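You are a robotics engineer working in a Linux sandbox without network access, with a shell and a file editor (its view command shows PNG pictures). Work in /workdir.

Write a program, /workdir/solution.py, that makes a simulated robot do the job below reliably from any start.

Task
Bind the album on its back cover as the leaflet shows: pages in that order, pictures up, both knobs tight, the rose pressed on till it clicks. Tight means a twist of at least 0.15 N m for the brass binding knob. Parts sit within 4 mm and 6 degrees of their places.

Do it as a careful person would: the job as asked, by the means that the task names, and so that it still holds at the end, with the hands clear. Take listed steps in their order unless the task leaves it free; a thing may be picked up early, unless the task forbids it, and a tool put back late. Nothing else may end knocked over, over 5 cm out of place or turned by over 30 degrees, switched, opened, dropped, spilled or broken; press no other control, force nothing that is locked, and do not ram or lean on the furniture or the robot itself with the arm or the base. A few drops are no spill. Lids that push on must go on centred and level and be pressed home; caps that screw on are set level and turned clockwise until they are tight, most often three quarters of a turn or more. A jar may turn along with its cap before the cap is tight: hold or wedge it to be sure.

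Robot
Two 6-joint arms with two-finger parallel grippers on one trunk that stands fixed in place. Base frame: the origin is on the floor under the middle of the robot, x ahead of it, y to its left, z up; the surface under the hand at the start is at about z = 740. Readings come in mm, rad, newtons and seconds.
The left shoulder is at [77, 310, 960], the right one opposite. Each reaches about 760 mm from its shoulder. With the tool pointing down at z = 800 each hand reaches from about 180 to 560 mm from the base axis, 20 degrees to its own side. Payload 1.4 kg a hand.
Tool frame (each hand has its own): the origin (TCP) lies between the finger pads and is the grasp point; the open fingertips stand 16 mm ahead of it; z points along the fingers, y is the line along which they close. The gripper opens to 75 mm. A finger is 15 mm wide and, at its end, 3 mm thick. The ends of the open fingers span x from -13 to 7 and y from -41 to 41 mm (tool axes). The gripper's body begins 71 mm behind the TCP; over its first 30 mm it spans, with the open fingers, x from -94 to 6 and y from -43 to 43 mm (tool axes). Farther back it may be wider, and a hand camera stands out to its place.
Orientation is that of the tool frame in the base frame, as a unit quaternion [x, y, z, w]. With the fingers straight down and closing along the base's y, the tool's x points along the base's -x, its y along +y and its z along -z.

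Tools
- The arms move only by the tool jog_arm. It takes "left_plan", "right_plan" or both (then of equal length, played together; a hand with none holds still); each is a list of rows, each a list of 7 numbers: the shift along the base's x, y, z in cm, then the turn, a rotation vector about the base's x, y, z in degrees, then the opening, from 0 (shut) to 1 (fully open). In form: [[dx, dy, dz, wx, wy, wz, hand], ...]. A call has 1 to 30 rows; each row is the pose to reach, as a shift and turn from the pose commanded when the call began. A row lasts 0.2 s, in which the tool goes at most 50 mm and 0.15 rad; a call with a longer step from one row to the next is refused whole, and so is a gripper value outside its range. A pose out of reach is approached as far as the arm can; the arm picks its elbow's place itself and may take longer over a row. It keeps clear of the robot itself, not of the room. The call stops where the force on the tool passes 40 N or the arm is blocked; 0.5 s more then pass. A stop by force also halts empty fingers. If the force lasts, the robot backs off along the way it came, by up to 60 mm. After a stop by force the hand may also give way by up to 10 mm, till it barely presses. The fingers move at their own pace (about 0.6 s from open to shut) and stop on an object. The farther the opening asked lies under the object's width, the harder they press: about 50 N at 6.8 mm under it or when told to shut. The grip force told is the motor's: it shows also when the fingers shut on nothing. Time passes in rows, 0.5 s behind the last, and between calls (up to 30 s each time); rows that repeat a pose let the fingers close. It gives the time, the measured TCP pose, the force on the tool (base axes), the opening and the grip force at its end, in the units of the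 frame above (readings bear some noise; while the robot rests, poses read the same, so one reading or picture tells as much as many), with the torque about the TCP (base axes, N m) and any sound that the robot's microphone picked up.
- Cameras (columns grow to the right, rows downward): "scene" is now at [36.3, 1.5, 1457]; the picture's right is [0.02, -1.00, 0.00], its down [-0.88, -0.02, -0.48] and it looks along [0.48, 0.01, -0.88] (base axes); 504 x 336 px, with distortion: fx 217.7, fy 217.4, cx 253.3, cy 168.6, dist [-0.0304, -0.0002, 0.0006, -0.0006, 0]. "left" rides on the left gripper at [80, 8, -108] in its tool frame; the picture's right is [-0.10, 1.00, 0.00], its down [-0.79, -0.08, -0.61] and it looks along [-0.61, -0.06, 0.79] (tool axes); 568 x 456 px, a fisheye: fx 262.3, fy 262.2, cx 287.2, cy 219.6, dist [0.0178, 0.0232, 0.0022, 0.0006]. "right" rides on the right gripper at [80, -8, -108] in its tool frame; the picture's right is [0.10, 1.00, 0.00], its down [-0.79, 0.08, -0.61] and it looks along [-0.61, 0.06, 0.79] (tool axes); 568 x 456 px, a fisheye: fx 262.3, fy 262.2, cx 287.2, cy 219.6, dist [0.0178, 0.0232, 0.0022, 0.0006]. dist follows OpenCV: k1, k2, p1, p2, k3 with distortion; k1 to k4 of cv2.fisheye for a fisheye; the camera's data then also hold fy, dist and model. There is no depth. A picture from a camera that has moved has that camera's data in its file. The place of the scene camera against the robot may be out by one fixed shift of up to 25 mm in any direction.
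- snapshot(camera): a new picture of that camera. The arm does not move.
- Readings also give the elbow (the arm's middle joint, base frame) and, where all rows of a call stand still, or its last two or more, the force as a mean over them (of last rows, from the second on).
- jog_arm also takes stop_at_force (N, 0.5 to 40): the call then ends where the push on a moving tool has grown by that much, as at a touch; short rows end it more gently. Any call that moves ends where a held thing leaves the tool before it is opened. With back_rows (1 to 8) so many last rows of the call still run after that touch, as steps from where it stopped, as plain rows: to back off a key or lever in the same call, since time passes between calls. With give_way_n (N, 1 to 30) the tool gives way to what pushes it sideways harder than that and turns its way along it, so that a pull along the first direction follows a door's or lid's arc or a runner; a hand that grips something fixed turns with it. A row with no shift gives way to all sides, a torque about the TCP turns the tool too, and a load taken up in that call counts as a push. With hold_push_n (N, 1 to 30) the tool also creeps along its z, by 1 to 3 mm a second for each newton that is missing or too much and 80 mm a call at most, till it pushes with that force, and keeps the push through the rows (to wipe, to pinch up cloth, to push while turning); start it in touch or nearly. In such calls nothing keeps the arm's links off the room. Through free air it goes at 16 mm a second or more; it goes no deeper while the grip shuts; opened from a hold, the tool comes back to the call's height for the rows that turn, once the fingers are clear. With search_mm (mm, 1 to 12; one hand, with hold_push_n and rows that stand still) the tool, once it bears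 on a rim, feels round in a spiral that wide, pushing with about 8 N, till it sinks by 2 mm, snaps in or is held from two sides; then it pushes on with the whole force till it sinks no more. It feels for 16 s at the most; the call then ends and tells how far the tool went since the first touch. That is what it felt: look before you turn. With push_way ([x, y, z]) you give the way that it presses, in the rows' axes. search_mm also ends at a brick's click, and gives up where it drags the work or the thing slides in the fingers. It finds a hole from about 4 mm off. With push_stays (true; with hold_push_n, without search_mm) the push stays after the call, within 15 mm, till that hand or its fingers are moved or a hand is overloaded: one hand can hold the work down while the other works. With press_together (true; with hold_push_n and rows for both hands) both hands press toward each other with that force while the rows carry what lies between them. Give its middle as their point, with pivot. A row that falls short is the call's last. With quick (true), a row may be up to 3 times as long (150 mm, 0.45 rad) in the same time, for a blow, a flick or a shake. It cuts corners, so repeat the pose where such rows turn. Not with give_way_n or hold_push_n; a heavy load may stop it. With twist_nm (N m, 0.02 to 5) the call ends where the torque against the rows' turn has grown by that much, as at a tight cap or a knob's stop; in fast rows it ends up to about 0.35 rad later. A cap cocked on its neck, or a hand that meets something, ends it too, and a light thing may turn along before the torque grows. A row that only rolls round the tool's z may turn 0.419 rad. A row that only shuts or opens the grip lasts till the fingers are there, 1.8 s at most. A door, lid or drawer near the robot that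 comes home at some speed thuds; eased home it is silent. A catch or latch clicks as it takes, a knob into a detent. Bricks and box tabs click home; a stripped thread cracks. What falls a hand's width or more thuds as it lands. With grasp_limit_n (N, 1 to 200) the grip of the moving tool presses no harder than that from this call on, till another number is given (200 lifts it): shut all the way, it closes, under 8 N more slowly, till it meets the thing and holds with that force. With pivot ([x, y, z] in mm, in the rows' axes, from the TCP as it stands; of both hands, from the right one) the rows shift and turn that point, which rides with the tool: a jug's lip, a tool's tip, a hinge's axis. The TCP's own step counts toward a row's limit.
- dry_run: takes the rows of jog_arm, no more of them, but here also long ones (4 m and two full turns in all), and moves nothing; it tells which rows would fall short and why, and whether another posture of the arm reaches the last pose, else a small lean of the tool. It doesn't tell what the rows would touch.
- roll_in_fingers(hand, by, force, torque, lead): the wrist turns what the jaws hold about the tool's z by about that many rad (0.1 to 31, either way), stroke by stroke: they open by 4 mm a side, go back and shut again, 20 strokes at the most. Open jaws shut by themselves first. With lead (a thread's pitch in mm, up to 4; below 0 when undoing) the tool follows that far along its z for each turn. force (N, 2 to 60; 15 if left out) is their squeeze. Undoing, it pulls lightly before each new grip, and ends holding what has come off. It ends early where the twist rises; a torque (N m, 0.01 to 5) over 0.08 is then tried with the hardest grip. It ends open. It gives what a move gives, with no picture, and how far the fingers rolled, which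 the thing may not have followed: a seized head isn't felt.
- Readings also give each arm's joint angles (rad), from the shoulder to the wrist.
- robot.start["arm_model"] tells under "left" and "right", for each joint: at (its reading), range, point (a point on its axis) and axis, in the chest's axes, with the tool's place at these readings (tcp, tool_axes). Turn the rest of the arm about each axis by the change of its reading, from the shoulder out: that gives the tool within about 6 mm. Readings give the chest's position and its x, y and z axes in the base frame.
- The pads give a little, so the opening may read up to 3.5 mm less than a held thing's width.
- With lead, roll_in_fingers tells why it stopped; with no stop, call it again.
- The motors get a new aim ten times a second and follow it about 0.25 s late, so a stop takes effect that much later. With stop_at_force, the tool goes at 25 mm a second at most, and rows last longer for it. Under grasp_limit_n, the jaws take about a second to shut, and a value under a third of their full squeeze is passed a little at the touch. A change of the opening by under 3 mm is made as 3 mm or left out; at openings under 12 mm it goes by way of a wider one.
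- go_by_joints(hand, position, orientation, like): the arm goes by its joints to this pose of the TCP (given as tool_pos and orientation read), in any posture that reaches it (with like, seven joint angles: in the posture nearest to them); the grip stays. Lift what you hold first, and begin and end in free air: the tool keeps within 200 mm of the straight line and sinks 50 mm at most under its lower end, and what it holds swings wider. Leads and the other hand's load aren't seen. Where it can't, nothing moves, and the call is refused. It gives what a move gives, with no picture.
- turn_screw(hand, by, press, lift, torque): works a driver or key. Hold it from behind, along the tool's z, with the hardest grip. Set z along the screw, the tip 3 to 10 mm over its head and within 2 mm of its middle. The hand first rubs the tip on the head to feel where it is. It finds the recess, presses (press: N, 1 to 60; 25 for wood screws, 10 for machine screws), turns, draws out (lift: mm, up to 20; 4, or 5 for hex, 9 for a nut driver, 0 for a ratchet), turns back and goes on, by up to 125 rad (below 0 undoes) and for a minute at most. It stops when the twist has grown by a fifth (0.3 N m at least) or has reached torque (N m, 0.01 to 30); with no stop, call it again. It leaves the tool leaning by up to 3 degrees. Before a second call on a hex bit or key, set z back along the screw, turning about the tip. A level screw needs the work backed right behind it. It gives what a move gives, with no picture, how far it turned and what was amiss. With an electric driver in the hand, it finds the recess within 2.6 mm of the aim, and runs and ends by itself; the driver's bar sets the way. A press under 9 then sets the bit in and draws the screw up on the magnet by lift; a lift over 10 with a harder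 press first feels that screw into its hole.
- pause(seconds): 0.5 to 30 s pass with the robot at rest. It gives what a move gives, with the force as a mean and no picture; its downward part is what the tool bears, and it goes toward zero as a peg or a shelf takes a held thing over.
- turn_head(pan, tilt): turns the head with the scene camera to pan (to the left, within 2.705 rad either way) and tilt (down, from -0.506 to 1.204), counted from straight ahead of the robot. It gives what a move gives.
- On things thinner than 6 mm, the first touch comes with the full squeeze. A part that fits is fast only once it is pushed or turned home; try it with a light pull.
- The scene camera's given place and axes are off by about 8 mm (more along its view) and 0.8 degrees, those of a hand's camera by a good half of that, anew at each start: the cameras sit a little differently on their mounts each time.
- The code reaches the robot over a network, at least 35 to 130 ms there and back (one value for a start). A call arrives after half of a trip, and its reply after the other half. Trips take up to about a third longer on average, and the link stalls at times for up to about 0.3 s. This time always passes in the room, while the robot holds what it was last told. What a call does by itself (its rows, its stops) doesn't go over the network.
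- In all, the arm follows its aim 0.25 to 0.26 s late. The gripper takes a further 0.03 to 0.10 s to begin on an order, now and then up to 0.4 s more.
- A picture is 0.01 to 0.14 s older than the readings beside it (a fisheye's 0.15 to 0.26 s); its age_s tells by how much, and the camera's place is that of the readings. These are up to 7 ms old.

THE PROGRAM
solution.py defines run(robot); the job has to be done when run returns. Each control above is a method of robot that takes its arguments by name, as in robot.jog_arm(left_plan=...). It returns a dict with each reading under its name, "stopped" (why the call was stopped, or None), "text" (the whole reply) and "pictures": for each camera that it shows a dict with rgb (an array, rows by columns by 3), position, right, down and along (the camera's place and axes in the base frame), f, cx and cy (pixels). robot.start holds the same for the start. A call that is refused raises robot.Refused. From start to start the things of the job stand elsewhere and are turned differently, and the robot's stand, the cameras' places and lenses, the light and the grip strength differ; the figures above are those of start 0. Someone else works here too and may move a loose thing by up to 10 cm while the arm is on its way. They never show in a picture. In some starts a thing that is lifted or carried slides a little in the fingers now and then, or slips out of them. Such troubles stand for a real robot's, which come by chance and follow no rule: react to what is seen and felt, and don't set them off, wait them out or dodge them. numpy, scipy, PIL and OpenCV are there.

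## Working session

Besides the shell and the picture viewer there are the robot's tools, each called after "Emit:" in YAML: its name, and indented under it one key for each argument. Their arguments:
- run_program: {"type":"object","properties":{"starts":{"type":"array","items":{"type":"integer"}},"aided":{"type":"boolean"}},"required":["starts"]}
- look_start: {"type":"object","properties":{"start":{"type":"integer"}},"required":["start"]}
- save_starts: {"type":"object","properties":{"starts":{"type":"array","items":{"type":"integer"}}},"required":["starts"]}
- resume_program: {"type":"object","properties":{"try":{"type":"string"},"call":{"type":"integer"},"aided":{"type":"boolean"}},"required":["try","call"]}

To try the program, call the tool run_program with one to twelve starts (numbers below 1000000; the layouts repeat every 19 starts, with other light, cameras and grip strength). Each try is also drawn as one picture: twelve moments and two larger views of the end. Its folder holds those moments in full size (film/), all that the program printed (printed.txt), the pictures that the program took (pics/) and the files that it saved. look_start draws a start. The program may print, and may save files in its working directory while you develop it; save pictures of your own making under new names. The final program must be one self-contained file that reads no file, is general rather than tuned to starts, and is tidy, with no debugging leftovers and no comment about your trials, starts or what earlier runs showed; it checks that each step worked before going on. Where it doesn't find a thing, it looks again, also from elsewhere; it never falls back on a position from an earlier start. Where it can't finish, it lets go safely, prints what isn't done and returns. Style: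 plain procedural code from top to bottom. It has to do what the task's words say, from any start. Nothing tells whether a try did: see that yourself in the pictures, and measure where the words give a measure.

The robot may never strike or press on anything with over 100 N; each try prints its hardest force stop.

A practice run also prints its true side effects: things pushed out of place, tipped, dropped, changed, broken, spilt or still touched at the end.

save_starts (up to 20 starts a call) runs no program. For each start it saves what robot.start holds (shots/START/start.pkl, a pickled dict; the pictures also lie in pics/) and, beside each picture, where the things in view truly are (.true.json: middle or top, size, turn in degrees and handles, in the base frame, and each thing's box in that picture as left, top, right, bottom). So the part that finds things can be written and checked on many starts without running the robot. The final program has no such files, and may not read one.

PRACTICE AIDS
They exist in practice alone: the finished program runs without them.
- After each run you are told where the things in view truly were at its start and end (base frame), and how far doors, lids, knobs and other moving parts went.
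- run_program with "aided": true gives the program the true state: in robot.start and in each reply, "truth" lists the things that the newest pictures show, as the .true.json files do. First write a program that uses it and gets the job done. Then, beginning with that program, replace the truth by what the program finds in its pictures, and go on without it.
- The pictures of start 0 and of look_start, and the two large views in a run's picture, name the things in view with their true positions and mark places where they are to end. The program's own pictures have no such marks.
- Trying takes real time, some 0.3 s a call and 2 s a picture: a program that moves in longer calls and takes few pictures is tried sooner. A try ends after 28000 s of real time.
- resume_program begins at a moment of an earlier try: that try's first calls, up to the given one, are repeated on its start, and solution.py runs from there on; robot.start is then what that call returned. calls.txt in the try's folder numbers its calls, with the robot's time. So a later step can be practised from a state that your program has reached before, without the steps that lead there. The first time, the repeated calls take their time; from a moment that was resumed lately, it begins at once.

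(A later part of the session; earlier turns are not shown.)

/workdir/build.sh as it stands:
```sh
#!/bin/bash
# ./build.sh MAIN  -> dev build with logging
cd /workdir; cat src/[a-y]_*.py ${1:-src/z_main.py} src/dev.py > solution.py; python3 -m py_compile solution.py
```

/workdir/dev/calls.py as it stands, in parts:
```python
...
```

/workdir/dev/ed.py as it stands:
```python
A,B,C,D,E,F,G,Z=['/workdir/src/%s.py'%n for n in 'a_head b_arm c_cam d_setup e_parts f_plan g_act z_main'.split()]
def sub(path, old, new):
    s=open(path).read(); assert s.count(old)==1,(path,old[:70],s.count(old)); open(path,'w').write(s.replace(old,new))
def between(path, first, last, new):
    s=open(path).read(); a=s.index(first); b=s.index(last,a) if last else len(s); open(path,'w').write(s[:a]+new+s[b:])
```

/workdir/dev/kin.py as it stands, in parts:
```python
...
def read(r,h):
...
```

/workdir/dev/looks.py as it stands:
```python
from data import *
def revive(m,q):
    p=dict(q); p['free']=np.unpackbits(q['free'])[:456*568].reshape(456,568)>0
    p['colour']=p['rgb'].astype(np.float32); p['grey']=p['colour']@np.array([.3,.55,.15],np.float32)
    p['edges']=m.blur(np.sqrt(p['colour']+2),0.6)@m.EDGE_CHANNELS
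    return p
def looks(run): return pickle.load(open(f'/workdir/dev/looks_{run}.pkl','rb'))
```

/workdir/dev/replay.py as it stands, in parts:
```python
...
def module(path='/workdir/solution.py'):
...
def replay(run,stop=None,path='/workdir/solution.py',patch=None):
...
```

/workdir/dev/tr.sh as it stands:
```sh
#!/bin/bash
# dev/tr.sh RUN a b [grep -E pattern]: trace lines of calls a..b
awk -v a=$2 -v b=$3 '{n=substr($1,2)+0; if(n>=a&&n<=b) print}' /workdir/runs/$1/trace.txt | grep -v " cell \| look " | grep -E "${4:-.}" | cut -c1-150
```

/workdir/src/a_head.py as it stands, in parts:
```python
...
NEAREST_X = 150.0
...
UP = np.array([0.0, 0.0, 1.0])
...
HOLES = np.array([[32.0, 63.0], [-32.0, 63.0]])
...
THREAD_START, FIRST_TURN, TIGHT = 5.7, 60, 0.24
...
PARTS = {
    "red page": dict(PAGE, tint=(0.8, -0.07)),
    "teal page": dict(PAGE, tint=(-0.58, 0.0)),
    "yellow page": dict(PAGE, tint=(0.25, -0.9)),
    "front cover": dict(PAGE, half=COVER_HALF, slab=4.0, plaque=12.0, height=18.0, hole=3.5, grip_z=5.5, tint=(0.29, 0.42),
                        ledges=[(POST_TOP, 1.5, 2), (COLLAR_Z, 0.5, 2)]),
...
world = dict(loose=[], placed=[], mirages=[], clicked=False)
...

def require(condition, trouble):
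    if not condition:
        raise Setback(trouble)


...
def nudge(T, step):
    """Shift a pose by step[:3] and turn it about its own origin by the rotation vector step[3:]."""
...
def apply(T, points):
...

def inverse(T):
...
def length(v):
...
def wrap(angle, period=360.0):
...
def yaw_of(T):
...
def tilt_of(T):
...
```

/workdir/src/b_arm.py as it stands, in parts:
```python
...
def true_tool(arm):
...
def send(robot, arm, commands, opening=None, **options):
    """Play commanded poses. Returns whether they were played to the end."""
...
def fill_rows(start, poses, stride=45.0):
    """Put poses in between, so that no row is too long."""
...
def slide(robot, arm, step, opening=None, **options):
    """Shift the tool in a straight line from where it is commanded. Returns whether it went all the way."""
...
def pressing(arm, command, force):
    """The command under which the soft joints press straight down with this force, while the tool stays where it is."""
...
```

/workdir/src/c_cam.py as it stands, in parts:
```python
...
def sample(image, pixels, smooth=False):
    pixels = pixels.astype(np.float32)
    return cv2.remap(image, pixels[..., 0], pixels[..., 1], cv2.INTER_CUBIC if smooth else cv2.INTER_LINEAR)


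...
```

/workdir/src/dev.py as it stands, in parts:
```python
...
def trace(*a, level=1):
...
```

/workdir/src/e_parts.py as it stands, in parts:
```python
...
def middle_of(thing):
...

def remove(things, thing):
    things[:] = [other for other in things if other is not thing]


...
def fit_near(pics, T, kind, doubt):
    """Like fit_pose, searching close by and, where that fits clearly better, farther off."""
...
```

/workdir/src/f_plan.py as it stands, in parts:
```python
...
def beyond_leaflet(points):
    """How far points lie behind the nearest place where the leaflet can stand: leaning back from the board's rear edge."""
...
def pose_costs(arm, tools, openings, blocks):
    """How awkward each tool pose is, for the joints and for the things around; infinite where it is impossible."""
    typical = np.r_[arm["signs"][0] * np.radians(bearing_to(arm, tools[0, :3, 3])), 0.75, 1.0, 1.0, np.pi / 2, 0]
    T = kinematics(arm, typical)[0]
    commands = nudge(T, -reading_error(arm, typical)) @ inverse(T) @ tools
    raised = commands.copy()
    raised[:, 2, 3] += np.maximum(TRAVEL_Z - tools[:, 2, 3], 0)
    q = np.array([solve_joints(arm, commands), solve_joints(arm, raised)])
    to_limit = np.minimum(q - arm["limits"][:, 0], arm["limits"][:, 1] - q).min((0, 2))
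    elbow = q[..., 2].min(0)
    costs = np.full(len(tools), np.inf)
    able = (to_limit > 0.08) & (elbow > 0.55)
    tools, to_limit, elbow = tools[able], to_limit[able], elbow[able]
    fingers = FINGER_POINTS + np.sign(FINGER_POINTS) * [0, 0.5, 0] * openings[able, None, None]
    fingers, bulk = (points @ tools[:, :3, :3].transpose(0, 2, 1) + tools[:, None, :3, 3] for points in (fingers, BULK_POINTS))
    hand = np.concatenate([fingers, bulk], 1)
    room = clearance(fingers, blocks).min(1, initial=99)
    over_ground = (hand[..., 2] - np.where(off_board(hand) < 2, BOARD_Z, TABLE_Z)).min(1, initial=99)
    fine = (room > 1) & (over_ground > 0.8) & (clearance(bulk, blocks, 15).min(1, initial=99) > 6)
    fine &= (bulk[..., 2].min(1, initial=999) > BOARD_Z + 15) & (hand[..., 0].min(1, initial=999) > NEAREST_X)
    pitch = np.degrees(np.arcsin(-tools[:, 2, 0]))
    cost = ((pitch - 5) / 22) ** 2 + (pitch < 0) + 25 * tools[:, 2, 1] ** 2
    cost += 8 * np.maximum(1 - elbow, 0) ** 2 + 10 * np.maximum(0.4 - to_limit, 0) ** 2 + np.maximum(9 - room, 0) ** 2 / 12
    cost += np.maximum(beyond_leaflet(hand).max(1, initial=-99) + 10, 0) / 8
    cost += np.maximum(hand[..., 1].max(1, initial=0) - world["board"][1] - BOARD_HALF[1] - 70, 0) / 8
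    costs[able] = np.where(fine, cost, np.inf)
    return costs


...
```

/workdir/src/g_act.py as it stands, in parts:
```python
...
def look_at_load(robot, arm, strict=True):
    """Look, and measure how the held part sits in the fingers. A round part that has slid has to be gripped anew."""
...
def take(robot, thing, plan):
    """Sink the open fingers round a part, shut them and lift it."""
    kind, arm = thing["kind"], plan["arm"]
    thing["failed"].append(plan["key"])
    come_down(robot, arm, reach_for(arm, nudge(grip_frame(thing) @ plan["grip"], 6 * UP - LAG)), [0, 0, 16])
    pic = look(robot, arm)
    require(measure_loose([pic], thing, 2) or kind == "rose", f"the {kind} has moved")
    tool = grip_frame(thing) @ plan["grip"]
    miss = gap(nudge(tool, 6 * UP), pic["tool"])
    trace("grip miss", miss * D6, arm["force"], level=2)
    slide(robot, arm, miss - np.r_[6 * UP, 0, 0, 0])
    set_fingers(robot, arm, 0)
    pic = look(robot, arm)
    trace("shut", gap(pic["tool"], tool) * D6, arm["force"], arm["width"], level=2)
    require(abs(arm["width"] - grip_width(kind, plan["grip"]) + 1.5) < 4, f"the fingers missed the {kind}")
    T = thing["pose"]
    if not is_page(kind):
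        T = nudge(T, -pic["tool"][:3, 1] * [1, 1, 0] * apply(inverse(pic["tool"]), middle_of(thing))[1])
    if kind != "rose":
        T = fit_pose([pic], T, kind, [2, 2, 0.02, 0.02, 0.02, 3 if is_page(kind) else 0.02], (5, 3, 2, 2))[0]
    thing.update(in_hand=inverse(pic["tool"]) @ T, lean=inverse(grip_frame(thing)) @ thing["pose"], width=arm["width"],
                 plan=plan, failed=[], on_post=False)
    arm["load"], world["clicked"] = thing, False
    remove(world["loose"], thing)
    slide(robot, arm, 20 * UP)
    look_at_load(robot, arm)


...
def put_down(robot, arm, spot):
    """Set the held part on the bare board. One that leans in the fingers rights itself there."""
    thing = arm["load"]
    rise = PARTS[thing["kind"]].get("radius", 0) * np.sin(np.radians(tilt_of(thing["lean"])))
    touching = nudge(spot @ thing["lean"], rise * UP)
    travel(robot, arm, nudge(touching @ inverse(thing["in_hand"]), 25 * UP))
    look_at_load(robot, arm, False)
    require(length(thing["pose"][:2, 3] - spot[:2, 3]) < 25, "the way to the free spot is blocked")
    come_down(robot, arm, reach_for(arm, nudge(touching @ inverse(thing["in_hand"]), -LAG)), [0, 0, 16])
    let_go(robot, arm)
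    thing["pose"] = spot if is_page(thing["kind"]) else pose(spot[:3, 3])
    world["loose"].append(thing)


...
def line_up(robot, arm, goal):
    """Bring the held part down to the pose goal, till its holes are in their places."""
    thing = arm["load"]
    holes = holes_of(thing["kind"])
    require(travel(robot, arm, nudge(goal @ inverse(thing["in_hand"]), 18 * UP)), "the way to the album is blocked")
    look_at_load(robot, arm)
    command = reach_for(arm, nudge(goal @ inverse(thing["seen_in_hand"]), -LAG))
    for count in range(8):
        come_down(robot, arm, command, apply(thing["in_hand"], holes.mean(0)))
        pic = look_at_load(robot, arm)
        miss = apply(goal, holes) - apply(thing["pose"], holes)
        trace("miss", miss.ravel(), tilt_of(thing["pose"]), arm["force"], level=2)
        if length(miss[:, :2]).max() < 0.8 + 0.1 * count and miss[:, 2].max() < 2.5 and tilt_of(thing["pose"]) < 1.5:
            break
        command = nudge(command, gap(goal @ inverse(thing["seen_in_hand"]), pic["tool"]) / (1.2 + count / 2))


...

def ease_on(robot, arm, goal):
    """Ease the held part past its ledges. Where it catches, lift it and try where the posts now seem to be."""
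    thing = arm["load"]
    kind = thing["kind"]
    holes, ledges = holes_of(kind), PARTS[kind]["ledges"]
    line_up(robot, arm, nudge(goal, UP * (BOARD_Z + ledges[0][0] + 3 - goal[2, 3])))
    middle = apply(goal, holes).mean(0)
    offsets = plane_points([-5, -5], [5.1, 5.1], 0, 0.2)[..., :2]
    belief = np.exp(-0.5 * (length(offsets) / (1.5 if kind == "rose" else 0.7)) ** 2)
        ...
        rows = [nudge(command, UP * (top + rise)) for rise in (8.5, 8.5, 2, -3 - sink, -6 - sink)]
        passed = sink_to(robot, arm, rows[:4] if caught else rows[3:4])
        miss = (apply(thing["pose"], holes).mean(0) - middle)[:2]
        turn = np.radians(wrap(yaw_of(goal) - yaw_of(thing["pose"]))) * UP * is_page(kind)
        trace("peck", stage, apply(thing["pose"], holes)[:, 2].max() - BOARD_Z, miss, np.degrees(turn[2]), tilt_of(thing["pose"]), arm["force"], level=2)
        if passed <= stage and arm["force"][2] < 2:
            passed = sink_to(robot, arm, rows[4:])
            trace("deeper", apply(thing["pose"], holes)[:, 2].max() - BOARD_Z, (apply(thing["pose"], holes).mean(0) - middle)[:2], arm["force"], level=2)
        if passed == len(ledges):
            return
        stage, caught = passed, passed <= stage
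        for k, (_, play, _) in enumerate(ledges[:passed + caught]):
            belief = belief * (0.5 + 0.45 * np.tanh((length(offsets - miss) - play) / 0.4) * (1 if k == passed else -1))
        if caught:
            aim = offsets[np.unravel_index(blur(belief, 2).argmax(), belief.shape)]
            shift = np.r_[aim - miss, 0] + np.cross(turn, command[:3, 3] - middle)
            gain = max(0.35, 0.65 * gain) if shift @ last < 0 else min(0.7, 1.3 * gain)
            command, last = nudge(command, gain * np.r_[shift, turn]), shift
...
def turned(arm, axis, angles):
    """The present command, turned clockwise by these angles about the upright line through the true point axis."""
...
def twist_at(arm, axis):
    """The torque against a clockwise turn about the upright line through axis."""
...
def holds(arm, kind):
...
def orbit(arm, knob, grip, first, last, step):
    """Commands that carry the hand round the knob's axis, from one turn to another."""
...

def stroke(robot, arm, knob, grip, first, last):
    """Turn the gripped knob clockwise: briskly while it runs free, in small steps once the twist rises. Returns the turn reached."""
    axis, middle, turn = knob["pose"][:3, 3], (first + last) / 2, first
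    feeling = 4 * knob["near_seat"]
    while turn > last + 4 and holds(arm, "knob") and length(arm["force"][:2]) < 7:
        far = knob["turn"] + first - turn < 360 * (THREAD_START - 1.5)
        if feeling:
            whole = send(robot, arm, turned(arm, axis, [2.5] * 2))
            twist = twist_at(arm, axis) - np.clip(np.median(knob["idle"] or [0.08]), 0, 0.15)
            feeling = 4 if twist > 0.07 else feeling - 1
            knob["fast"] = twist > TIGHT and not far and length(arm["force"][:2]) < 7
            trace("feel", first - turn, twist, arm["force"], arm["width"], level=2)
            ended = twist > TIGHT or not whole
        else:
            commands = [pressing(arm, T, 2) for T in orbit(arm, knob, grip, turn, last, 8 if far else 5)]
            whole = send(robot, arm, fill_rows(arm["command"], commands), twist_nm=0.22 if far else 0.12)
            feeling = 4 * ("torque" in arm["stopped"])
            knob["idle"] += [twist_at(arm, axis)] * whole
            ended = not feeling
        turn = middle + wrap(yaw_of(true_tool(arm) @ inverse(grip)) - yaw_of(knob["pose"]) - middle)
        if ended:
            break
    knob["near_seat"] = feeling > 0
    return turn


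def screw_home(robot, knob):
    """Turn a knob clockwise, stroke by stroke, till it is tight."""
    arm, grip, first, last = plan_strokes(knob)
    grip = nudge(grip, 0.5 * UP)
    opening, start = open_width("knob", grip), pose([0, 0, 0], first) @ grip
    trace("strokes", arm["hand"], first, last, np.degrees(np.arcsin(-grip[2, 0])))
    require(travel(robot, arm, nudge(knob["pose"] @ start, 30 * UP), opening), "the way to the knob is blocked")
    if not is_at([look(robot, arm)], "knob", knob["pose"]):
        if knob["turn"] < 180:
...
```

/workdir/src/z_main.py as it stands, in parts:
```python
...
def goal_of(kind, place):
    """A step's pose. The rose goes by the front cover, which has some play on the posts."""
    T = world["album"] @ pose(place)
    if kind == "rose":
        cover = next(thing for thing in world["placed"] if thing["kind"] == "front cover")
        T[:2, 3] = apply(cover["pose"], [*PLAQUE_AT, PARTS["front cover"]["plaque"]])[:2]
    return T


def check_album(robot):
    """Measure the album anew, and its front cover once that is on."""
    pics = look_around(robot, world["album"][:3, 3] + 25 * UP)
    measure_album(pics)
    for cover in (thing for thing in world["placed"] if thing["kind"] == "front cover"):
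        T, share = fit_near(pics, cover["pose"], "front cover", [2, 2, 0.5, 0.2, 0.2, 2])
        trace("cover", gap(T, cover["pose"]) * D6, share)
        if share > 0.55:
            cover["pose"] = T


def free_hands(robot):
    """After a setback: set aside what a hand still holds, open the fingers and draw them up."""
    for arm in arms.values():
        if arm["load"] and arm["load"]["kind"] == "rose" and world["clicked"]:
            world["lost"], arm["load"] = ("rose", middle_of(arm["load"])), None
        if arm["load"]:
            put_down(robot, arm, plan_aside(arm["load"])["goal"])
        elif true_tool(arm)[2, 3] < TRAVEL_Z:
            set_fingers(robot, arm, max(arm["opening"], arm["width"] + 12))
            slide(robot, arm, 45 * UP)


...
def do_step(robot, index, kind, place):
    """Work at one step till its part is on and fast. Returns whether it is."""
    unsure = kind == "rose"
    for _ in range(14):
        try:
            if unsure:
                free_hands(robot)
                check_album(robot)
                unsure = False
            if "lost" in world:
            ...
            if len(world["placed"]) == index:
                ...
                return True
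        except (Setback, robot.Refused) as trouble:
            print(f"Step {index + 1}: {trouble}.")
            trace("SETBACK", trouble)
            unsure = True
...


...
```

```bash
cd /workdir/dev; (for r in 031_start41 031_start39; do python3 collect.py $r; done; for r in 031_start42 031_start45; do python3 collect.py $r; done) 2>&1 | grep -v OpenCV; cat > t55.py <<'E'
import sys,glob
from looks import *
from replay import module
m=module(); np.set_printoptions(precision=1,suppress=True,linewidth=200)
names={'ring':'ring','knob':'brass','rose':'rose','red page':'red','teal page':'teal','yellow page':'yellow','front cover':'purple'}
for f in sorted(glob.glob('looks_*.pkl')):
    run=f[6:-4]; w,L=looks(run); prev=None
    for i,q in enumerate(L):
        if not q['load']: prev=None; continue
        k=q['load']['kind']; K=q['tool']@q['load']['in_hand']
        tr=[t for t in q['truth'] if names[k] in t['name']]
        if not tr or not q['located']: continue
        t=min(tr,key=lambda t:m.length(t['centre']-K[:3,3]))
        if prev is None:
            q0=L[i-1]; tr0=[t for t in q0['truth'] if names[k] in t['name']]
            if tr0 and q0['located']:
                t0=min(tr0,key=lambda t:m.length(t['centre']-K[:3,3])); prev=m.apply(m.inverse(q0['tool']),t0['centre'])
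        h=m.apply(m.inverse(q['tool']),t['centre'])
        if prev is not None and 2.0<m.length(h-prev)<30:
            seen=q['load'].get('seen_in_hand'); 
            print(run,q['call'],k,'tool',h-prev,'world',q['tool'][:3,:3]@(h-prev),'tilt',t['tilt'],'z',round(K[2,3]))
        prev=h
E
python3 t55.py
```

```text
031_start41 224 719 [-4.  2.  0.]
031_start39 223 687 [2. 2. 0.]

031_start42 230 711 [2.  6.5 0. ]

031_start45 185 569 [-4. 10.  0.]
027_start19 61 red page tool [-0.5 -0.7 -2.2] world [ 0.4 -0.5  2.3] tilt 1 z 760
027_start19 89 ring tool [ 1.3  0.6 -1.6] world [-1.4  0.6  1.5] tilt 1 z 759
027_start19 123 ring tool [-0.   0.6 -2.3] world [ 0.6 -0.3  2.3] tilt 0 z 761
027_start19 147 teal page tool [ 0.1 -0.7 -2.5] world [-0.7 -0.8  2.4] tilt 1 z 760
027_start19 195 ring tool [-0.5 -0.8 -3.1] world [ 0.8 -0.2  3.2] tilt 1 z 755
027_start19 197 ring tool [0.8 0.1 2.4] world [-0.1  0.6 -2.5] tilt 1 z 812
027_start19 263 ring tool [-1.   0.8 -2.1] world [ 0.9 -0.8  2.1] tilt 1 z 755
027_start19 265 ring tool [ 0.8 -0.4  2.4] world [-0.1  0.7 -2.5] tilt 1 z 818
027_start19 292 ring tool [-1.3  0.4 -3. ] world [0.5 0.4 3.3] tilt 2 z 754
027_start19 294 ring tool [ 0.7 -0.3  2.8] world [ 0.2 -0.3 -2.9] tilt 1 z 813
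027_start19 316 front cover tool [-0.7  1.2 -2.2] world [ 1.2 -0.3  2.2] tilt 1 z 760
027_start19 318 front cover tool [ 1.5 -0.9  1.8] world [-1.1 -0.9 -2. ] tilt 1 z 818
027_start19 345 knob tool [-0.8 -0.4 -2.8] world [-0.4 -0.1  2.9] tilt 2 z 757
027_start19 348 knob tool [0.8 0.2 3.2] world [-0.3 -0.1 -3.2] tilt 1 z 817
027_start19 352 knob tool [-1.  -0.3  1.8] world [ 0.9  1.  -1.7] tilt 1 z 801
027_start19 354 knob tool [ 0.5  0.2 -2.4] world [-0.7 -0.7  2.3] tilt 1 z 800
027_start19 546 knob tool [-1.4  0.3 -1.9] world [1.3 0.3 2. ] tilt 1 z 761
027_start24 284 ring tool [-0.4 -0.6  2.9] world [ 1.3  1.  -2.4] tilt 0 z 785
027_start30 126 teal page tool [-0.8 -0.6 -1.8] world [ 0.5 -0.6  1.9] tilt 1 z 761
027_start30 128 teal page tool [0.1 0.6 2.3] world [ 0.3  0.6 -2.3] tilt 0 z 819
027_start30 276 front cover tool [-1.4 -0.6 -1.3] world [ 1.  -0.6  1.7] tilt 2 z 753
027_start30 278 front cover tool [0.9 0.7 1.8] world [-0.3  0.6 -2. ] tilt 0 z 811
027_start30 301 knob tool [-1.1  0.9 -2.5] world [0.7 1.  2.6] tilt 1 z 757
027_start30 303 knob tool [ 1.  -0.3  3. ] world [-0.  -0.6 -3.1] tilt 2 z 818
027_start30 309 knob tool [0.1 1.8 1.6] world [-1.4  1.  -1.6] tilt 2 z 801
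027_start30 311 knob tool [-0.3 -1.  -1.9] world [ 0.9 -0.5  1.9] tilt 2 z 801
027_start30 435 knob tool [ 0.   1.9 -0.8] world [-1.7  0.8  0.7] tilt 0 z 813
027_start30 490 knob tool [-1.6 -0.2  3.4] world [-1.2 -1.8 -3.1] tilt 1 z 775
027_start30 504 knob tool [0.8 1.1 2.1] world [-1.2  0.4 -2.2] tilt 1 z 815
027_start34 42 red page tool [-1.3  0.7 -1.5] world [0.3 0.7 1.9] tilt 2 z 751
027_start34 123 teal page tool [-1.6  0.4 -2. ] world [0.6 0.5 2.4] tilt 1 z 758
027_start34 164 ring tool [-0.9  1.3 -1.7] world [ 1.1 -0.9  1.9] tilt 1 z 757
027_start34 166 ring tool [ 1.  -1.3  1.6] world [-0.7 -1.1 -1.9] tilt 0 z 820
027_start34 170 ring tool [ 0.4 -0.   2. ] world [ 0.3 -0.1 -2. ] tilt 0 z 798
027_start34 172 ring tool [-0.6  0.3 -2.7] world [-0.2  0.4  2.7] tilt 0 z 797
027_start34 191 ring tool [-0.9 -0.1 -3. ] world [ 0.4 -0.1  3.1] tilt 1 z 756
027_start34 193 ring tool [1.2 0.  2.7] world [-0.5 -0.5 -2.8] tilt 1 z 820
027_start34 218 yellow page tool [ 0.2 -2.1  2.2] world [-2.1 -1.1 -1.9] tilt 0 z 818
027_start34 220 yellow page tool [-0.8  1.9 -1.5] world [1.9 0.2 1.7] tilt 1 z 799
027_start34 260 ring tool [-1.4  0.7 -2. ] world [0.7 0.7 2.3] tilt 1 z 756
027_start34 262 ring tool [ 1.3 -0.3  2.3] world [-0.5 -0.2 -2.6] tilt 1 z 818
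027_start34 266 ring tool [ 1.4 -1.1  2.5] world [-0.7 -0.9 -2.8] tilt 0 z 799
027_start34 268 ring tool [-1.2  0.7 -2.4] world [0.5 0.6 2.6] tilt 1 z 801
027_start34 291 ring tool [-4.2  0.4 -3.4] world [ 1.6 -0.4  5.2] tilt 1 z 753
027_start34 293 ring tool [3.9 0.4 2.6] world [-1.8 -0.  -4.4] tilt 1 z 814
027_start34 341 ring tool [ 2.5 -0.2  3.1] world [-0.2 -0.3 -4. ] tilt 1 z 788
027_start34 343 ring tool [-1.4 -0.1 -2.5] world [-0.2 -0.2  2.8] tilt 1 z 786
027_start34 385 knob tool [-1.   0.6 -2. ] world [ 0.6 -0.1  2.2] tilt 1 z 756
027_start34 387 knob tool [ 1.  -1.3  2. ] world [ 0.2 -1.3 -2.2] tilt 1 z 817
027_start34 556 knob tool [-1.6 -0.9 -1. ] world [ 1.4 -0.9  1.2] tilt 1 z 759
027_start34 558 knob tool [2.  1.3 1. ] world [-2.  -0.9 -1.3] tilt 0 z 818
030_start19 44 red page tool [-1.4 -0.3 -2.5] world [0.4 1.  2.7] tilt 1 z 756
030_start19 46 red page tool [1.4 0.7 2.4] world [-1.   0.7 -2.6] tilt 0 z 818
030_start19 74 ring tool [-0.3  0.1 -2.2] world [0.1 0.  2.2] tilt 2 z 759
030_start19 106 ring tool [-0.5 -0.3 -2. ] world [-0.4 -0.1  2.1] tilt 1 z 762
030_start19 108 ring tool [ 1.2 -0.   1.7] world [-0.3  1.  -1.8] tilt 0 z 817
030_start19 116 ring tool [ 1.   0.1 -1.8] world [-0.2  1.1  1.7] tilt 0 z 784
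030_start19 145 teal page tool [1.3 0.7 1.4] world [-0.9  0.7 -1.7] tilt 0 z 787
030_start19 187 ring tool [-0.8 -0.7 -3.4] world [1.  0.  3.4] tilt 1 z 755
030_start19 189 ring tool [0.6 0.6 4.2] world [ 0.3  0.5 -4.2] tilt 0 z 814
030_start19 239 ring tool [-0.4 -0.1 -2.4] world [-0.  -0.2  2.4] tilt 0 z 758
030_start19 241 ring tool [ 0.3 -0.3  2.9] world [-0.3 -0.1 -2.9] tilt 0 z 819
030_start19 249 ring tool [0.3 0.9 2.3] world [ 0.7  0.5 -2.3] tilt 1 z 795
030_start19 251 ring tool [ 0.3 -0.5 -2. ] world [-0.6  0.2  1.9] tilt 0 z 792
030_start19 314 ring tool [ 0.7  0.2 -3. ] world [-0.2  1.   2.9] tilt 1 z 756
030_start19 316 ring tool [-0.8 -0.2  3.3] world [ 0.3 -0.9 -3.2] tilt 1 z 816
030_start19 330 ring tool [-0.4  0.1 -2.2] world [ 0.2 -0.2  2.3] tilt 0 z 790
030_start24 142 teal page tool [-1.4  0.7 -1.8] world [1.2 0.7 2. ] tilt 0 z 791
030_start24 280 ring tool [1.9 0.2 1. ] world [-0.9 -1.  -1.7] tilt 0 z 801
030_start24 286 ring tool [ 0.3 -0.7  2.3] world [ 0.9  0.3 -2.2] tilt 1 z 798
030_start26 127 ring tool [-1.3 -1.1  1.1] world [-1.6 -0.7 -1. ] tilt 0 z 819
030_start26 279 ring tool [-0.5 -0.3 -2.4] world [ 0.1 -0.3  2.5] tilt 1 z 759
030_start30 42 red page tool [0.8 0.4 3.3] world [ 0.1  0.5 -3.3] tilt 0 z 780
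030_start30 507 knob tool [-1.   1.  -1.8] world [0.9 0.9 1.9] tilt 2 z 755
030_start31 403 knob tool [-2.4  0.8 -2.5] world [1.5 0.9 3.1] tilt 31 z 750
030_start31 405 knob tool [ 2.4 -0.9  3.5] world [-1.  -0.9 -4.1] tilt 29 z 783
030_start37 97 ring tool [ 2.7 -0.1  0.1] world [-0.6 -2.6 -0.3] tilt 1 z 763
030_start37 175 teal page tool [-1.3  0.1 -1.5] world [0.8 0.  1.8] tilt 0 z 788
031_start39 183 ring tool [-1.  -0.8 -1.7] world [ 0.7 -0.8  1.8] tilt 2 z 757
031_start39 185 ring tool [1.5 0.7 1.9] world [-1.3  0.4 -2.2] tilt 0 z 821
031_start40 287 ring tool [-2. -0. -1.] world [ 1.6 -0.   1.6] tilt 6 z 762
031_start40 289 ring tool [-0.3  1.   1.8] world [ 0.9  1.  -1.6] tilt 6 z 777
031_start40 649 knob tool [-1.8 -0.1 -1.5] world [ 1.  -0.3  2.1] tilt 2 z 754
031_start40 651 knob tool [2.6 0.4 1.6] world [-1.5 -1.  -2.5] tilt 2 z 811
031_start41 145 ring tool [-0.8  1.1 -2.7] world [ 1.  -0.7  2.8] tilt 1 z 755
031_start41 147 ring tool [ 0.6 -1.1  2.3] world [-0.5 -0.9 -2.4] tilt 1 z 821
031_start41 163 ring tool [ 0.  -0.4  2.8] world [ 0.4 -0.7 -2.7] tilt 0 z 789
031_start41 165 ring tool [-0.4  1.  -2.5] world [0.3 1.  2.5] tilt 0 z 779
031_start41 313 knob tool [-1.3 -0.6 -1.7] world [ 0.6 -0.6  2. ] tilt 0 z 800
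031_start42 79 ring tool [1.6 0.7 1.7] world [-0.4  1.1 -2.2] tilt 0 z 800
031_start42 83 ring tool [-1.3 -0.  -1.7] world [ 0.5 -0.3  2. ] tilt 1 z 789
031_start42 218 yellow page tool [ 1.5 -0.1  2.8] world [-0.2 -0.4 -3.2] tilt 1 z 778
031_start42 263 ring tool [ 2.1 -0.   2.4] world [-0.6 -0.  -3.1] tilt 0 z 777
031_start42 570 knob tool [-3.8 -0.  -3.4] world [ 2.4 -0.7  4.4] tilt 1 z 756
031_start42 572 knob tool [4.5 0.3 2.3] world [-2.7 -2.3 -3.6] tilt 2 z 809
031_start43 42 red page tool [-1.9  0.1 -2.6] world [ 1.2 -0.   2.9] tilt 1 z 756
031_start43 44 red page tool [ 1.7 -0.6  2.2] world [-1.1 -0.6 -2.5] tilt 0 z 817
031_start43 91 ring tool [ 0.1 -0.6  2.1] world [ 0.6 -0.1 -2.1] tilt 1 z 816
031_start43 129 ring tool [-0.8 -0.6 -4.1] world [0.8 0.  4.1] tilt 1 z 755
031_start43 131 ring tool [0.6 1.  3.7] world [-1.   0.  -3.7] tilt 1 z 815
031_start43 173 ring tool [-0.6  0.  -2.8] world [ 0.3 -0.3  2.8] tilt 1 z 761
031_start43 175 ring tool [ 0.9 -0.5  2.5] world [-0.8 -0.2 -2.6] tilt 1 z 817
031_start43 201 ring tool [-0.4  0.8 -2. ] world [ 0.2 -0.8  2. ] tilt 1 z 756
031_start43 266 ring tool [ 0.7  0.4 -2. ] world [0.2 1.  2. ] tilt 1 z 763
031_start43 268 ring tool [-0.8 -0.7  2. ] world [ 1.   0.8 -1.9] tilt 1 z 816
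031_start43 445 knob tool [3.7 0.1 8.2] world [-0.  -0.1 -8.9] tilt 27 z 779
031_start45 44 red page tool [-0.7 -0.5 -2.7] world [-0.4  0.3  2.7] tilt 2 z 755
031_start45 46 red page tool [0.4 1.  2.6] world [-1.   0.5 -2.6] tilt 1 z 813
031_start45 255 ring tool [-1.4  0.1 -2.4] world [1.  0.1 2.6] tilt 0 z 759
031_start45 257 ring tool [ 1.4 -0.2  1.6] world [-0.8 -0.8 -1.9] tilt 0 z 816
031_start45 416 knob tool [ 0.5 -0.2  2.1] world [ 0.4 -0.2 -2.1] tilt 22 z 781
```

```bash
cd /workdir; dev/tr.sh 031_start42 520 561 "stroke|SETBACK|STOP|regrip|feel" | cut -c1-120; python3 dev/calls.py 031_start42 535 540 knob | cut -c1-200; dev/tr.sh 031_start41 605 625 "stroke|SETBACK|STOP|regrip|feel" | cut -c1-120;python3 dev/calls.py 031_start41 614 619 knob | cut -c1-200
```

```text
[520 806s] feel 106.77 0.01 [-1.4  0.   0.5] 23.0
[521 808s] stroke 2030.01 0.02 [-2.2  1.7  1.5] 23.0 [-0.05 -1.65 -1.86]
[525 814s] regrip [ 0.91  0.    0.74  0.41  0.26 -0.9 ] [-1.6  1.2 -0.1]
[527 816s] STOPPED stopped in row 3 (left hand): the torque grew by the amount asked; the commanded pose is n
[528 817s] feel -0.55 -0.04 [0.2 0.  1.3] 23.4
[529 818s] feel 1.27 -0.01 [ 0.3 -0.3  1.2] 23.4
[530 819s] feel 3.71 0.04 [ 1.8 -0.5  1.5] 23.4
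[531 820s] feel 6.14 0.02 [-1.4  0.1 -0.5] 23.4
[532 826s] stroke 2146.87 0.48 [ 1.3 -1.7  0.4] 23.8 [ 0.5  -1.65 -1.42]
[536 832s] regrip [-2.44 -0.41  0.67 -0.13 -0.1   0.1 ] [-2.7  1.6  0. ]
[538 837s] STOPPED stopped in row 14 (left hand): the held thing left the tool; the commanded pose is now the
[538 837s] stroke 2204.57 0.01 [ 0.  -0.5  0. ] 0.0 [-0.97 -1.9  -1.02]
[542 842s] regrip [ 2.46 -0.96 -0.41  0.73 -0.59 -1.03] [-1.9  1.4  0.1]
[544 843s] regrip [ 0.29 -0.27 -1.04  0.36 -0.14 -0.67] [ 0.9 -0.2 -0.2]
[546 850s] STOPPED stopped in row 19 (left hand): the torque grew by the amount asked; the commanded pose is 
[546 850s] stroke 2284.03 -0.01 [ 1.4  0.  -0.7] 0.0 [ 0.51 -2.47 -1.27]
[550 855s] regrip [ 3.73 -2.09  1.76  0.56 -1.18 -0.14] [ 2.4 -1.2  0.2]
[552 856s] regrip [ 0.89 -2.1   1.92  0.22 -0.45 -0.45] [-2.2  1.7  0.5]
[554 858s] regrip [-0.92  0.23 -0.16  0.24  0.   -0.17] [0.1 1.  0.5]
[556 860s] feel 0.0 0.23 [-0.5 -1.9  1.6] 23.8
[557 861s] feel 0.7 0.24 [ 1.8 -1.2  0.8] 23.8
[558 862s] feel 2.79 0.35 [ 2.  -1.8  1.8] 23.8
[558 862s] stroke 2289.15 0.39 [ 2.  -1.8  1.8] 23.8 [ 2.74 -3.72 -0.21]
535 l 17 rows to [ -2.7 -11.1  -0.5   5.4  -3.8 116.9] op 40 | at [532.4  64.3 806.6] w 40.0 0.1 F [-2.7  1.6  0. ] Mz -0.02   
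536    [('brass', [533, 63, 795], -121, 0), ('brass', [564, 147, 754], -103, 0)]
537 l 2 rows to [0. 0. 0. 0. 0. 0.] op 0 | at [532.4  64.4 806.8] w 23.8 51.9 F [0.4 0.1 1.3] Mz 0.01   
538 l 26 rows to [  -2.1   12.9   -7.6   -5.5    4.8 -120. ] op 0 | at [545.9  60.9 808.8] w 0.0 39.8 F [ 0.  -0.5  0. ] Mz 0.01 stopped in row 14 (left hand): the held thing left the tool;  
539 l 1 rows to [0. 0. 0. 0. 0. 0.] op 0 | at [545.8  60.9 808.7] w 0.0 39.9 F [ 0.1  0.4 -0.5] Mz -0.01   
540 l 2 rows to [0. 0. 0. 0. 0. 0.] op 40 | at [544.4  61.4 808.5] w 40.0 0.1 F [0.2 0.6 0.5] Mz 0.0   
[608 972s] regrip [-0.15  0.5   0.01  0.04 -0.49 -0.14] [1.1 0.1 0.3]
[611 984s] stroke 2294.81 0.35 [ 2.9 -1.4  2.3] 23.9 [ 0.56 -0.43  3.39]
[615 992s] regrip [ 1.23 -0.19  0.04 -0.04 -0.41 -0.4 ] [-0.5  0.2  0.1]
[617 998s] STOPPED stopped in row 18 (left hand): the held thing left the tool; the commanded pose is now the
[617 998s] stroke 2374.77 0.01 [-1.6  0.3  1.5] 0.0 [ 1.3  -0.54  3.42]
[621 1003s] regrip [-2.4  -0.13 -0.79  0.05 -0.19  0.16] [-0.4 -0.5 -0.3]
[623 1004s] regrip [-0.95 -1.28  0.35 -0.13 -0.41 -0.89] [ 1.3 -0.6  0.6]
[625 1007s] STOPPED stopped in row 4 (left hand): the torque grew by the amount asked; the commanded pose is n
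614 l 29 rows to [  -0.8   -1.1    6.5    0.2   -5.6 -152.9] op 40 | at [467.1  60.7 809.3] w 39.8 0.1 F [-0.5  0.2  0.1] Mz -0.03   
615    [('brass', [469, 64, 795], 19, 0), ('brass', [533, 63, 795], 96, 0)]
616 l 2 rows to [0. 0. 0. 0. 0. 0.] op 0 | at [466.8  60.8 809.5] w 23.7 54.0 F [ 0.7 -1.3  0.2] Mz 0.03   
617 l 30 rows to [  -2.9    1.9  -11.6   -0.7   -3.9 -142.4] op 0 | at [481.3  60.4 809.2] w 0.0 41.7 F [-1.6  0.3  1.5] Mz 0.01 stopped in row 18 (left hand): the held thing left the tool;  
618 l 1 rows to [0. 0. 0. 0. 0. 0.] op 0 | at [484.2  60.  810. ] w 0.0 41.4 F [-0.2  0.1 -0.4] Mz 0.0   
619 l 2 rows to [0. 0. 0. 0. 0. 0.] op 40 | at [484.1  59.8 810. ] w 40.0 0.0 F [ 0.4  0.8 -0.3] Mz 0.01   
```

```bash
cd /workdir/dev; python3 - <<'E'
from ed import *
sub(C,'''    pixels = pixels.astype(np.float32)
''','''    if not pixels.size:
        return np.zeros(pixels.shape[:-1] + image.shape[2:])
    pixels = pixels.astype(np.float32)
''')
between(G,'def stroke(','def screw_home(','''def stroke(robot, arm, knob, grip, first, last):
    """Turn the gripped knob clockwise: briskly while it runs free, in small steps once the twist rises. Returns the turn reached."""
    axis, middle, turn = knob["pose"][:3, 3], (first + last) / 2, first
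    feeling = 4 * knob["near_seat"]
    while turn > last + 4 and holds(arm, "knob") and length(arm["force"][:2]) < 7:
        far = knob["turn"] + first - turn < 360 * (THREAD_START - 1.3)
        idle = np.clip(np.median(knob["idle"] or [0.08]), 0, 0.15)
        if feeling:
            whole = send(robot, arm, turned(arm, axis, [2.5] * 2))
            twist = twist_at(arm, axis) - idle
            feeling = 4 if twist > 0.07 else feeling - 1
            knob["fast"] = twist > TIGHT and not far and length(arm["force"][:2]) < 7
            trace("feel", first - turn, twist, arm["force"], arm["width"], level=2)
            ended = twist > TIGHT or not whole
        else:
            aim = last if far or turn - last < 45 else turn - 36
            commands = [pressing(arm, T, 2) for T in orbit(arm, knob, grip, turn, aim, 8 if far else 5)]
            whole = send(robot, arm, fill_rows(arm["command"], commands), twist_nm=0.22)
            feeling = 4 * (not whole or twist_at(arm, axis) > idle + 0.12)
            knob["idle"] += [twist_at(arm, axis)] * (not feeling)
            trace("brisk", first - aim, twist_at(arm, axis), arm["force"], level=2)
            ended = not commands or aim == last and not feeling
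        turn = middle + wrap(yaw_of(true_tool(arm) @ inverse(grip)) - yaw_of(knob["pose"]) - middle)
        if ended:
            break
    knob["near_seat"] = feeling > 0
    return turn


''')
sub(G,'''def ease_on(robot, arm, goal):''','''def has_taken(robot, arm):
    """Whether a held knob has taken on a thread: then the front cover comes along when it is lifted a little."""
    knob, rest = arm["load"], arm["command"]
    if knob["kind"] != "knob" or length(apply(inverse(world["album"]), middle_of(knob))[:2] - HOLES).min() > 6:
        return False
    heights = []
    for command in (rest, nudge(arm["read"], 10 * UP)):
        send(robot, arm, fill_rows(arm["command"], [command] * 3))
        pic = look_at_load(robot, arm, False)
        cover, _ = fit_near([pic], placed_cover()["pose"], "front cover", [3, 3, 5, 2, 2, 2])
        heights.append([apply(inverse(cover), middle_of(knob))[2], middle_of(knob)[2]])
    send(robot, arm, fill_rows(arm["command"], [rest] * 2))
    from_cover, from_board = np.subtract(heights[1], heights[0])
    trace("taken?", from_cover, from_board)
    return from_cover < from_board / 2


def ease_on(robot, arm, goal):''')
sub(G,'''        if passed == len(ledges):
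            return''','''        if passed == len(ledges) or has_taken(robot, arm):
            return''')
sub(G,'''        if length(miss[:, :2]).max() < 0.8 + 0.1 * count and miss[:, 2].max() < 2.5 and tilt_of(thing["pose"]) < 1.5:
            break
''','''        lined_up = length(miss[:, :2]).max() < 0.8 + 0.1 * count and miss[:, 2].max() < 2.5 and tilt_of(thing["pose"]) < 1.5
        if lined_up or miss[:, 2].min() > 3 + PARTS[thing["kind"]]["ledges"][0][2]:
            break
''')
sub(E,'''def remove(things, thing):''','''def placed_cover():
    return next((thing for thing in world["placed"] if thing["kind"] == "front cover"), None)


def remove(things, thing):''')
sub(Z,'''        cover = next(thing for thing in world["placed"] if thing["kind"] == "front cover")
        T[:2, 3] = apply(cover["pose"],''','''        T[:2, 3] = apply(placed_cover()["pose"],''')
sub(Z,'''    for cover in (thing for thing in world["placed"] if thing["kind"] == "front cover"):
''','''    if cover := placed_cover():
''')
sub(Z,'''        if arm["load"] and arm["load"]["kind"] == "rose" and world["clicked"]:
            world["lost"], arm["load"] = ("rose", middle_of(arm["load"])), None
''','''        thing = arm["load"]
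        if thing and (thing["kind"] == "rose" and world["clicked"] or has_taken(robot, arm)):
            world["lost"], arm["load"] = (thing["kind"], middle_of(thing)), None
''')
sub(A,'''def require(condition''','''TROUBLES = Setback, ValueError, cv2.error


def require(condition''')
s=open(Z).read().replace('except (Setback, robot.Refused)','except (*TROUBLES, robot.Refused)').replace('''trace("SETBACK", trouble)''','''trace("SETBACK", trouble if isinstance(trouble, Setback) else __import__("traceback").format_exc(), level=1 if isinstance(trouble, Setback) else 0)'''); open(Z,'w').write(s)
E
cd ..; ./build.sh; dev/tr.sh 031_start43 60 69; python3 dev/calls.py 031_start43 61 69 ring | cut -c1-260
```

```text
[60 101s] is at red page [ 0.38 -0.31  0.07  0.08  0.37  0.09] 0.95
[60 101s] album [0.49 0.54] 0.27 0.87
[60 101s] STEP ring left [5. 0.] 0.53 False [245.22  54.   748.  ]
[64 116s] measured ring [245.01  53.54 748.  ] 0.0 0.0 0.98
[65 117s] TEXT left hand out of reach, approached as far as the arm can: row 1 (row 1: the arm would meet the robot's body; short by 24.0 mm and 0.052
[66 117s] measured ring [244.9   53.57 748.  ] 0.0 0.0 1.0
[66 117s] grip miss [ -0.74  -0.61 -37.2   -0.14   0.38  -0.4 ] [-0.2  0.1  0.7]
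[67 118s] TEXT left hand out of reach, approached as far as the arm can: row 1 (row 1: the arm would meet the robot's body; short by 14.0 mm and 0.0 r
[69 120s] shut [ 0.92  0.16 41.33  0.11 -0.4   0.41] [ 0.28 -0.01  0.34] 0.0
[69 120s] SETBACK the fingers missed the ring
61 r 24 rows to [-124.8 -510.8  140.4    2.7   15.   -19.6] op 75 | at [ 274.7 -432.8  955.9] w 75.0 0.0 F [ 1.2  0.5 -0.7] Mz -0.04   
62 l 30 rows to [   5.3 -353.8 -113.7   -4.1    0.4 -144.6] op 32 | at [272.5  80.3 847.1] w 32.0 0.0 F [0.1 0.  1.2] Mz 0.01   
63 l 5 rows to [-22.  -23.6 -36.6  -0.3   0.  -10.3] op 32 | at [248.6  54.9 811.1] w 32.0 0.1 F [0.2 0.3 0.1] Mz 0.0   
64    [('wooden', [479, 203, 752], 90, 0), ('wooden', [380, -63, 752], 23, 0), ('wooden', [252, 192, 752], 55, 0), ('wooden', [311, 80, 752], -16, 0), ('wooden', [381, -279, 752], 173, 0), ('wooden', [245, 56, 752], 73, 0)]
65 l 7 rows to [  0.2  -3.1 -41.4  -0.5   0.   -0.2] op 32 | at [248.8  54.8 811.2] w 32.0 0.1 F [-0.2  0.1  0.7] Mz -0.02   OOR
66    [('wooden', [479, 203, 752], 90, 0), ('wooden', [380, -63, 752], 23, 0), ('wooden', [252, 192, 752], 55, 0), ('wooden', [311, 80, 752], -16, 0), ('wooden', [381, -279, 752], 173, 0), ('wooden', [245, 56, 752], 73, 0)]
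67 l 3 rows to [ -0.7  -0.6 -43.2  -0.1   0.4  -0.4] op 32 | at [249.3  54.9 809.5] w 32.0 0.1 F [0.4 0.5 1.2] Mz -0.01   OOR
68 l 2 rows to [0. 0. 0. 0. 0. 0.] op 0 | at [249.1  54.3 809.1] w 0.0 45.3 F [ 0.3 -0.8  0.5] Mz -0.01   
69    [('wooden', [479, 203, 752], 90, 0), ('wooden', [380, -63, 752], 23, 0), ('wooden', [252, 192, 752], 55, 0), ('wooden', [311, 80, 752], -16, 0), ('wooden', [381, -279, 752], 173, 0), ('wooden', [245, 56, 752], 73, 0)]
```

```bash
cd /workdir/dev; python3 - <<'E'
from ed import *
sub(F,'''    cost += np.maximum(beyond_leaflet(hand).max(1, initial=-99) + 10, 0) / 8
''','''    cost += np.maximum(beyond_leaflet(hand).max(1, initial=-99) + 10, 0) / 8
    cost += np.maximum(NEAREST_X + 40 - hand[..., 0].min(1, initial=999), 0) / 25
''')
sub(G,'''    slide(robot, arm, miss - np.r_[6 * UP, 0, 0, 0])
''','''    require(length(miss[:3]) < 20, f"the hand doesn't get down to the {kind}")
    slide(robot, arm, miss - np.r_[6 * UP, 0, 0, 0])
''')
E
cd ..; ./build.sh
cd dev; timeout 500 python3 - <<'E'
from replay import *
import io,contextlib
m,r=replay('031_start45',120)
print(r.i); print('\n'.join(t for t in m.TRACE if 'STEP' in t or 'SETBACK' in t))
E
```

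```text
Step 1: the way to the album is blocked.
diverged at 45 snapshot jog_arm
45
[33 68s] STEP red page right [15.  0.] 13.01 True [ 502. -155.  748.]
[44 88s] SETBACK the way to the album is blocked
```

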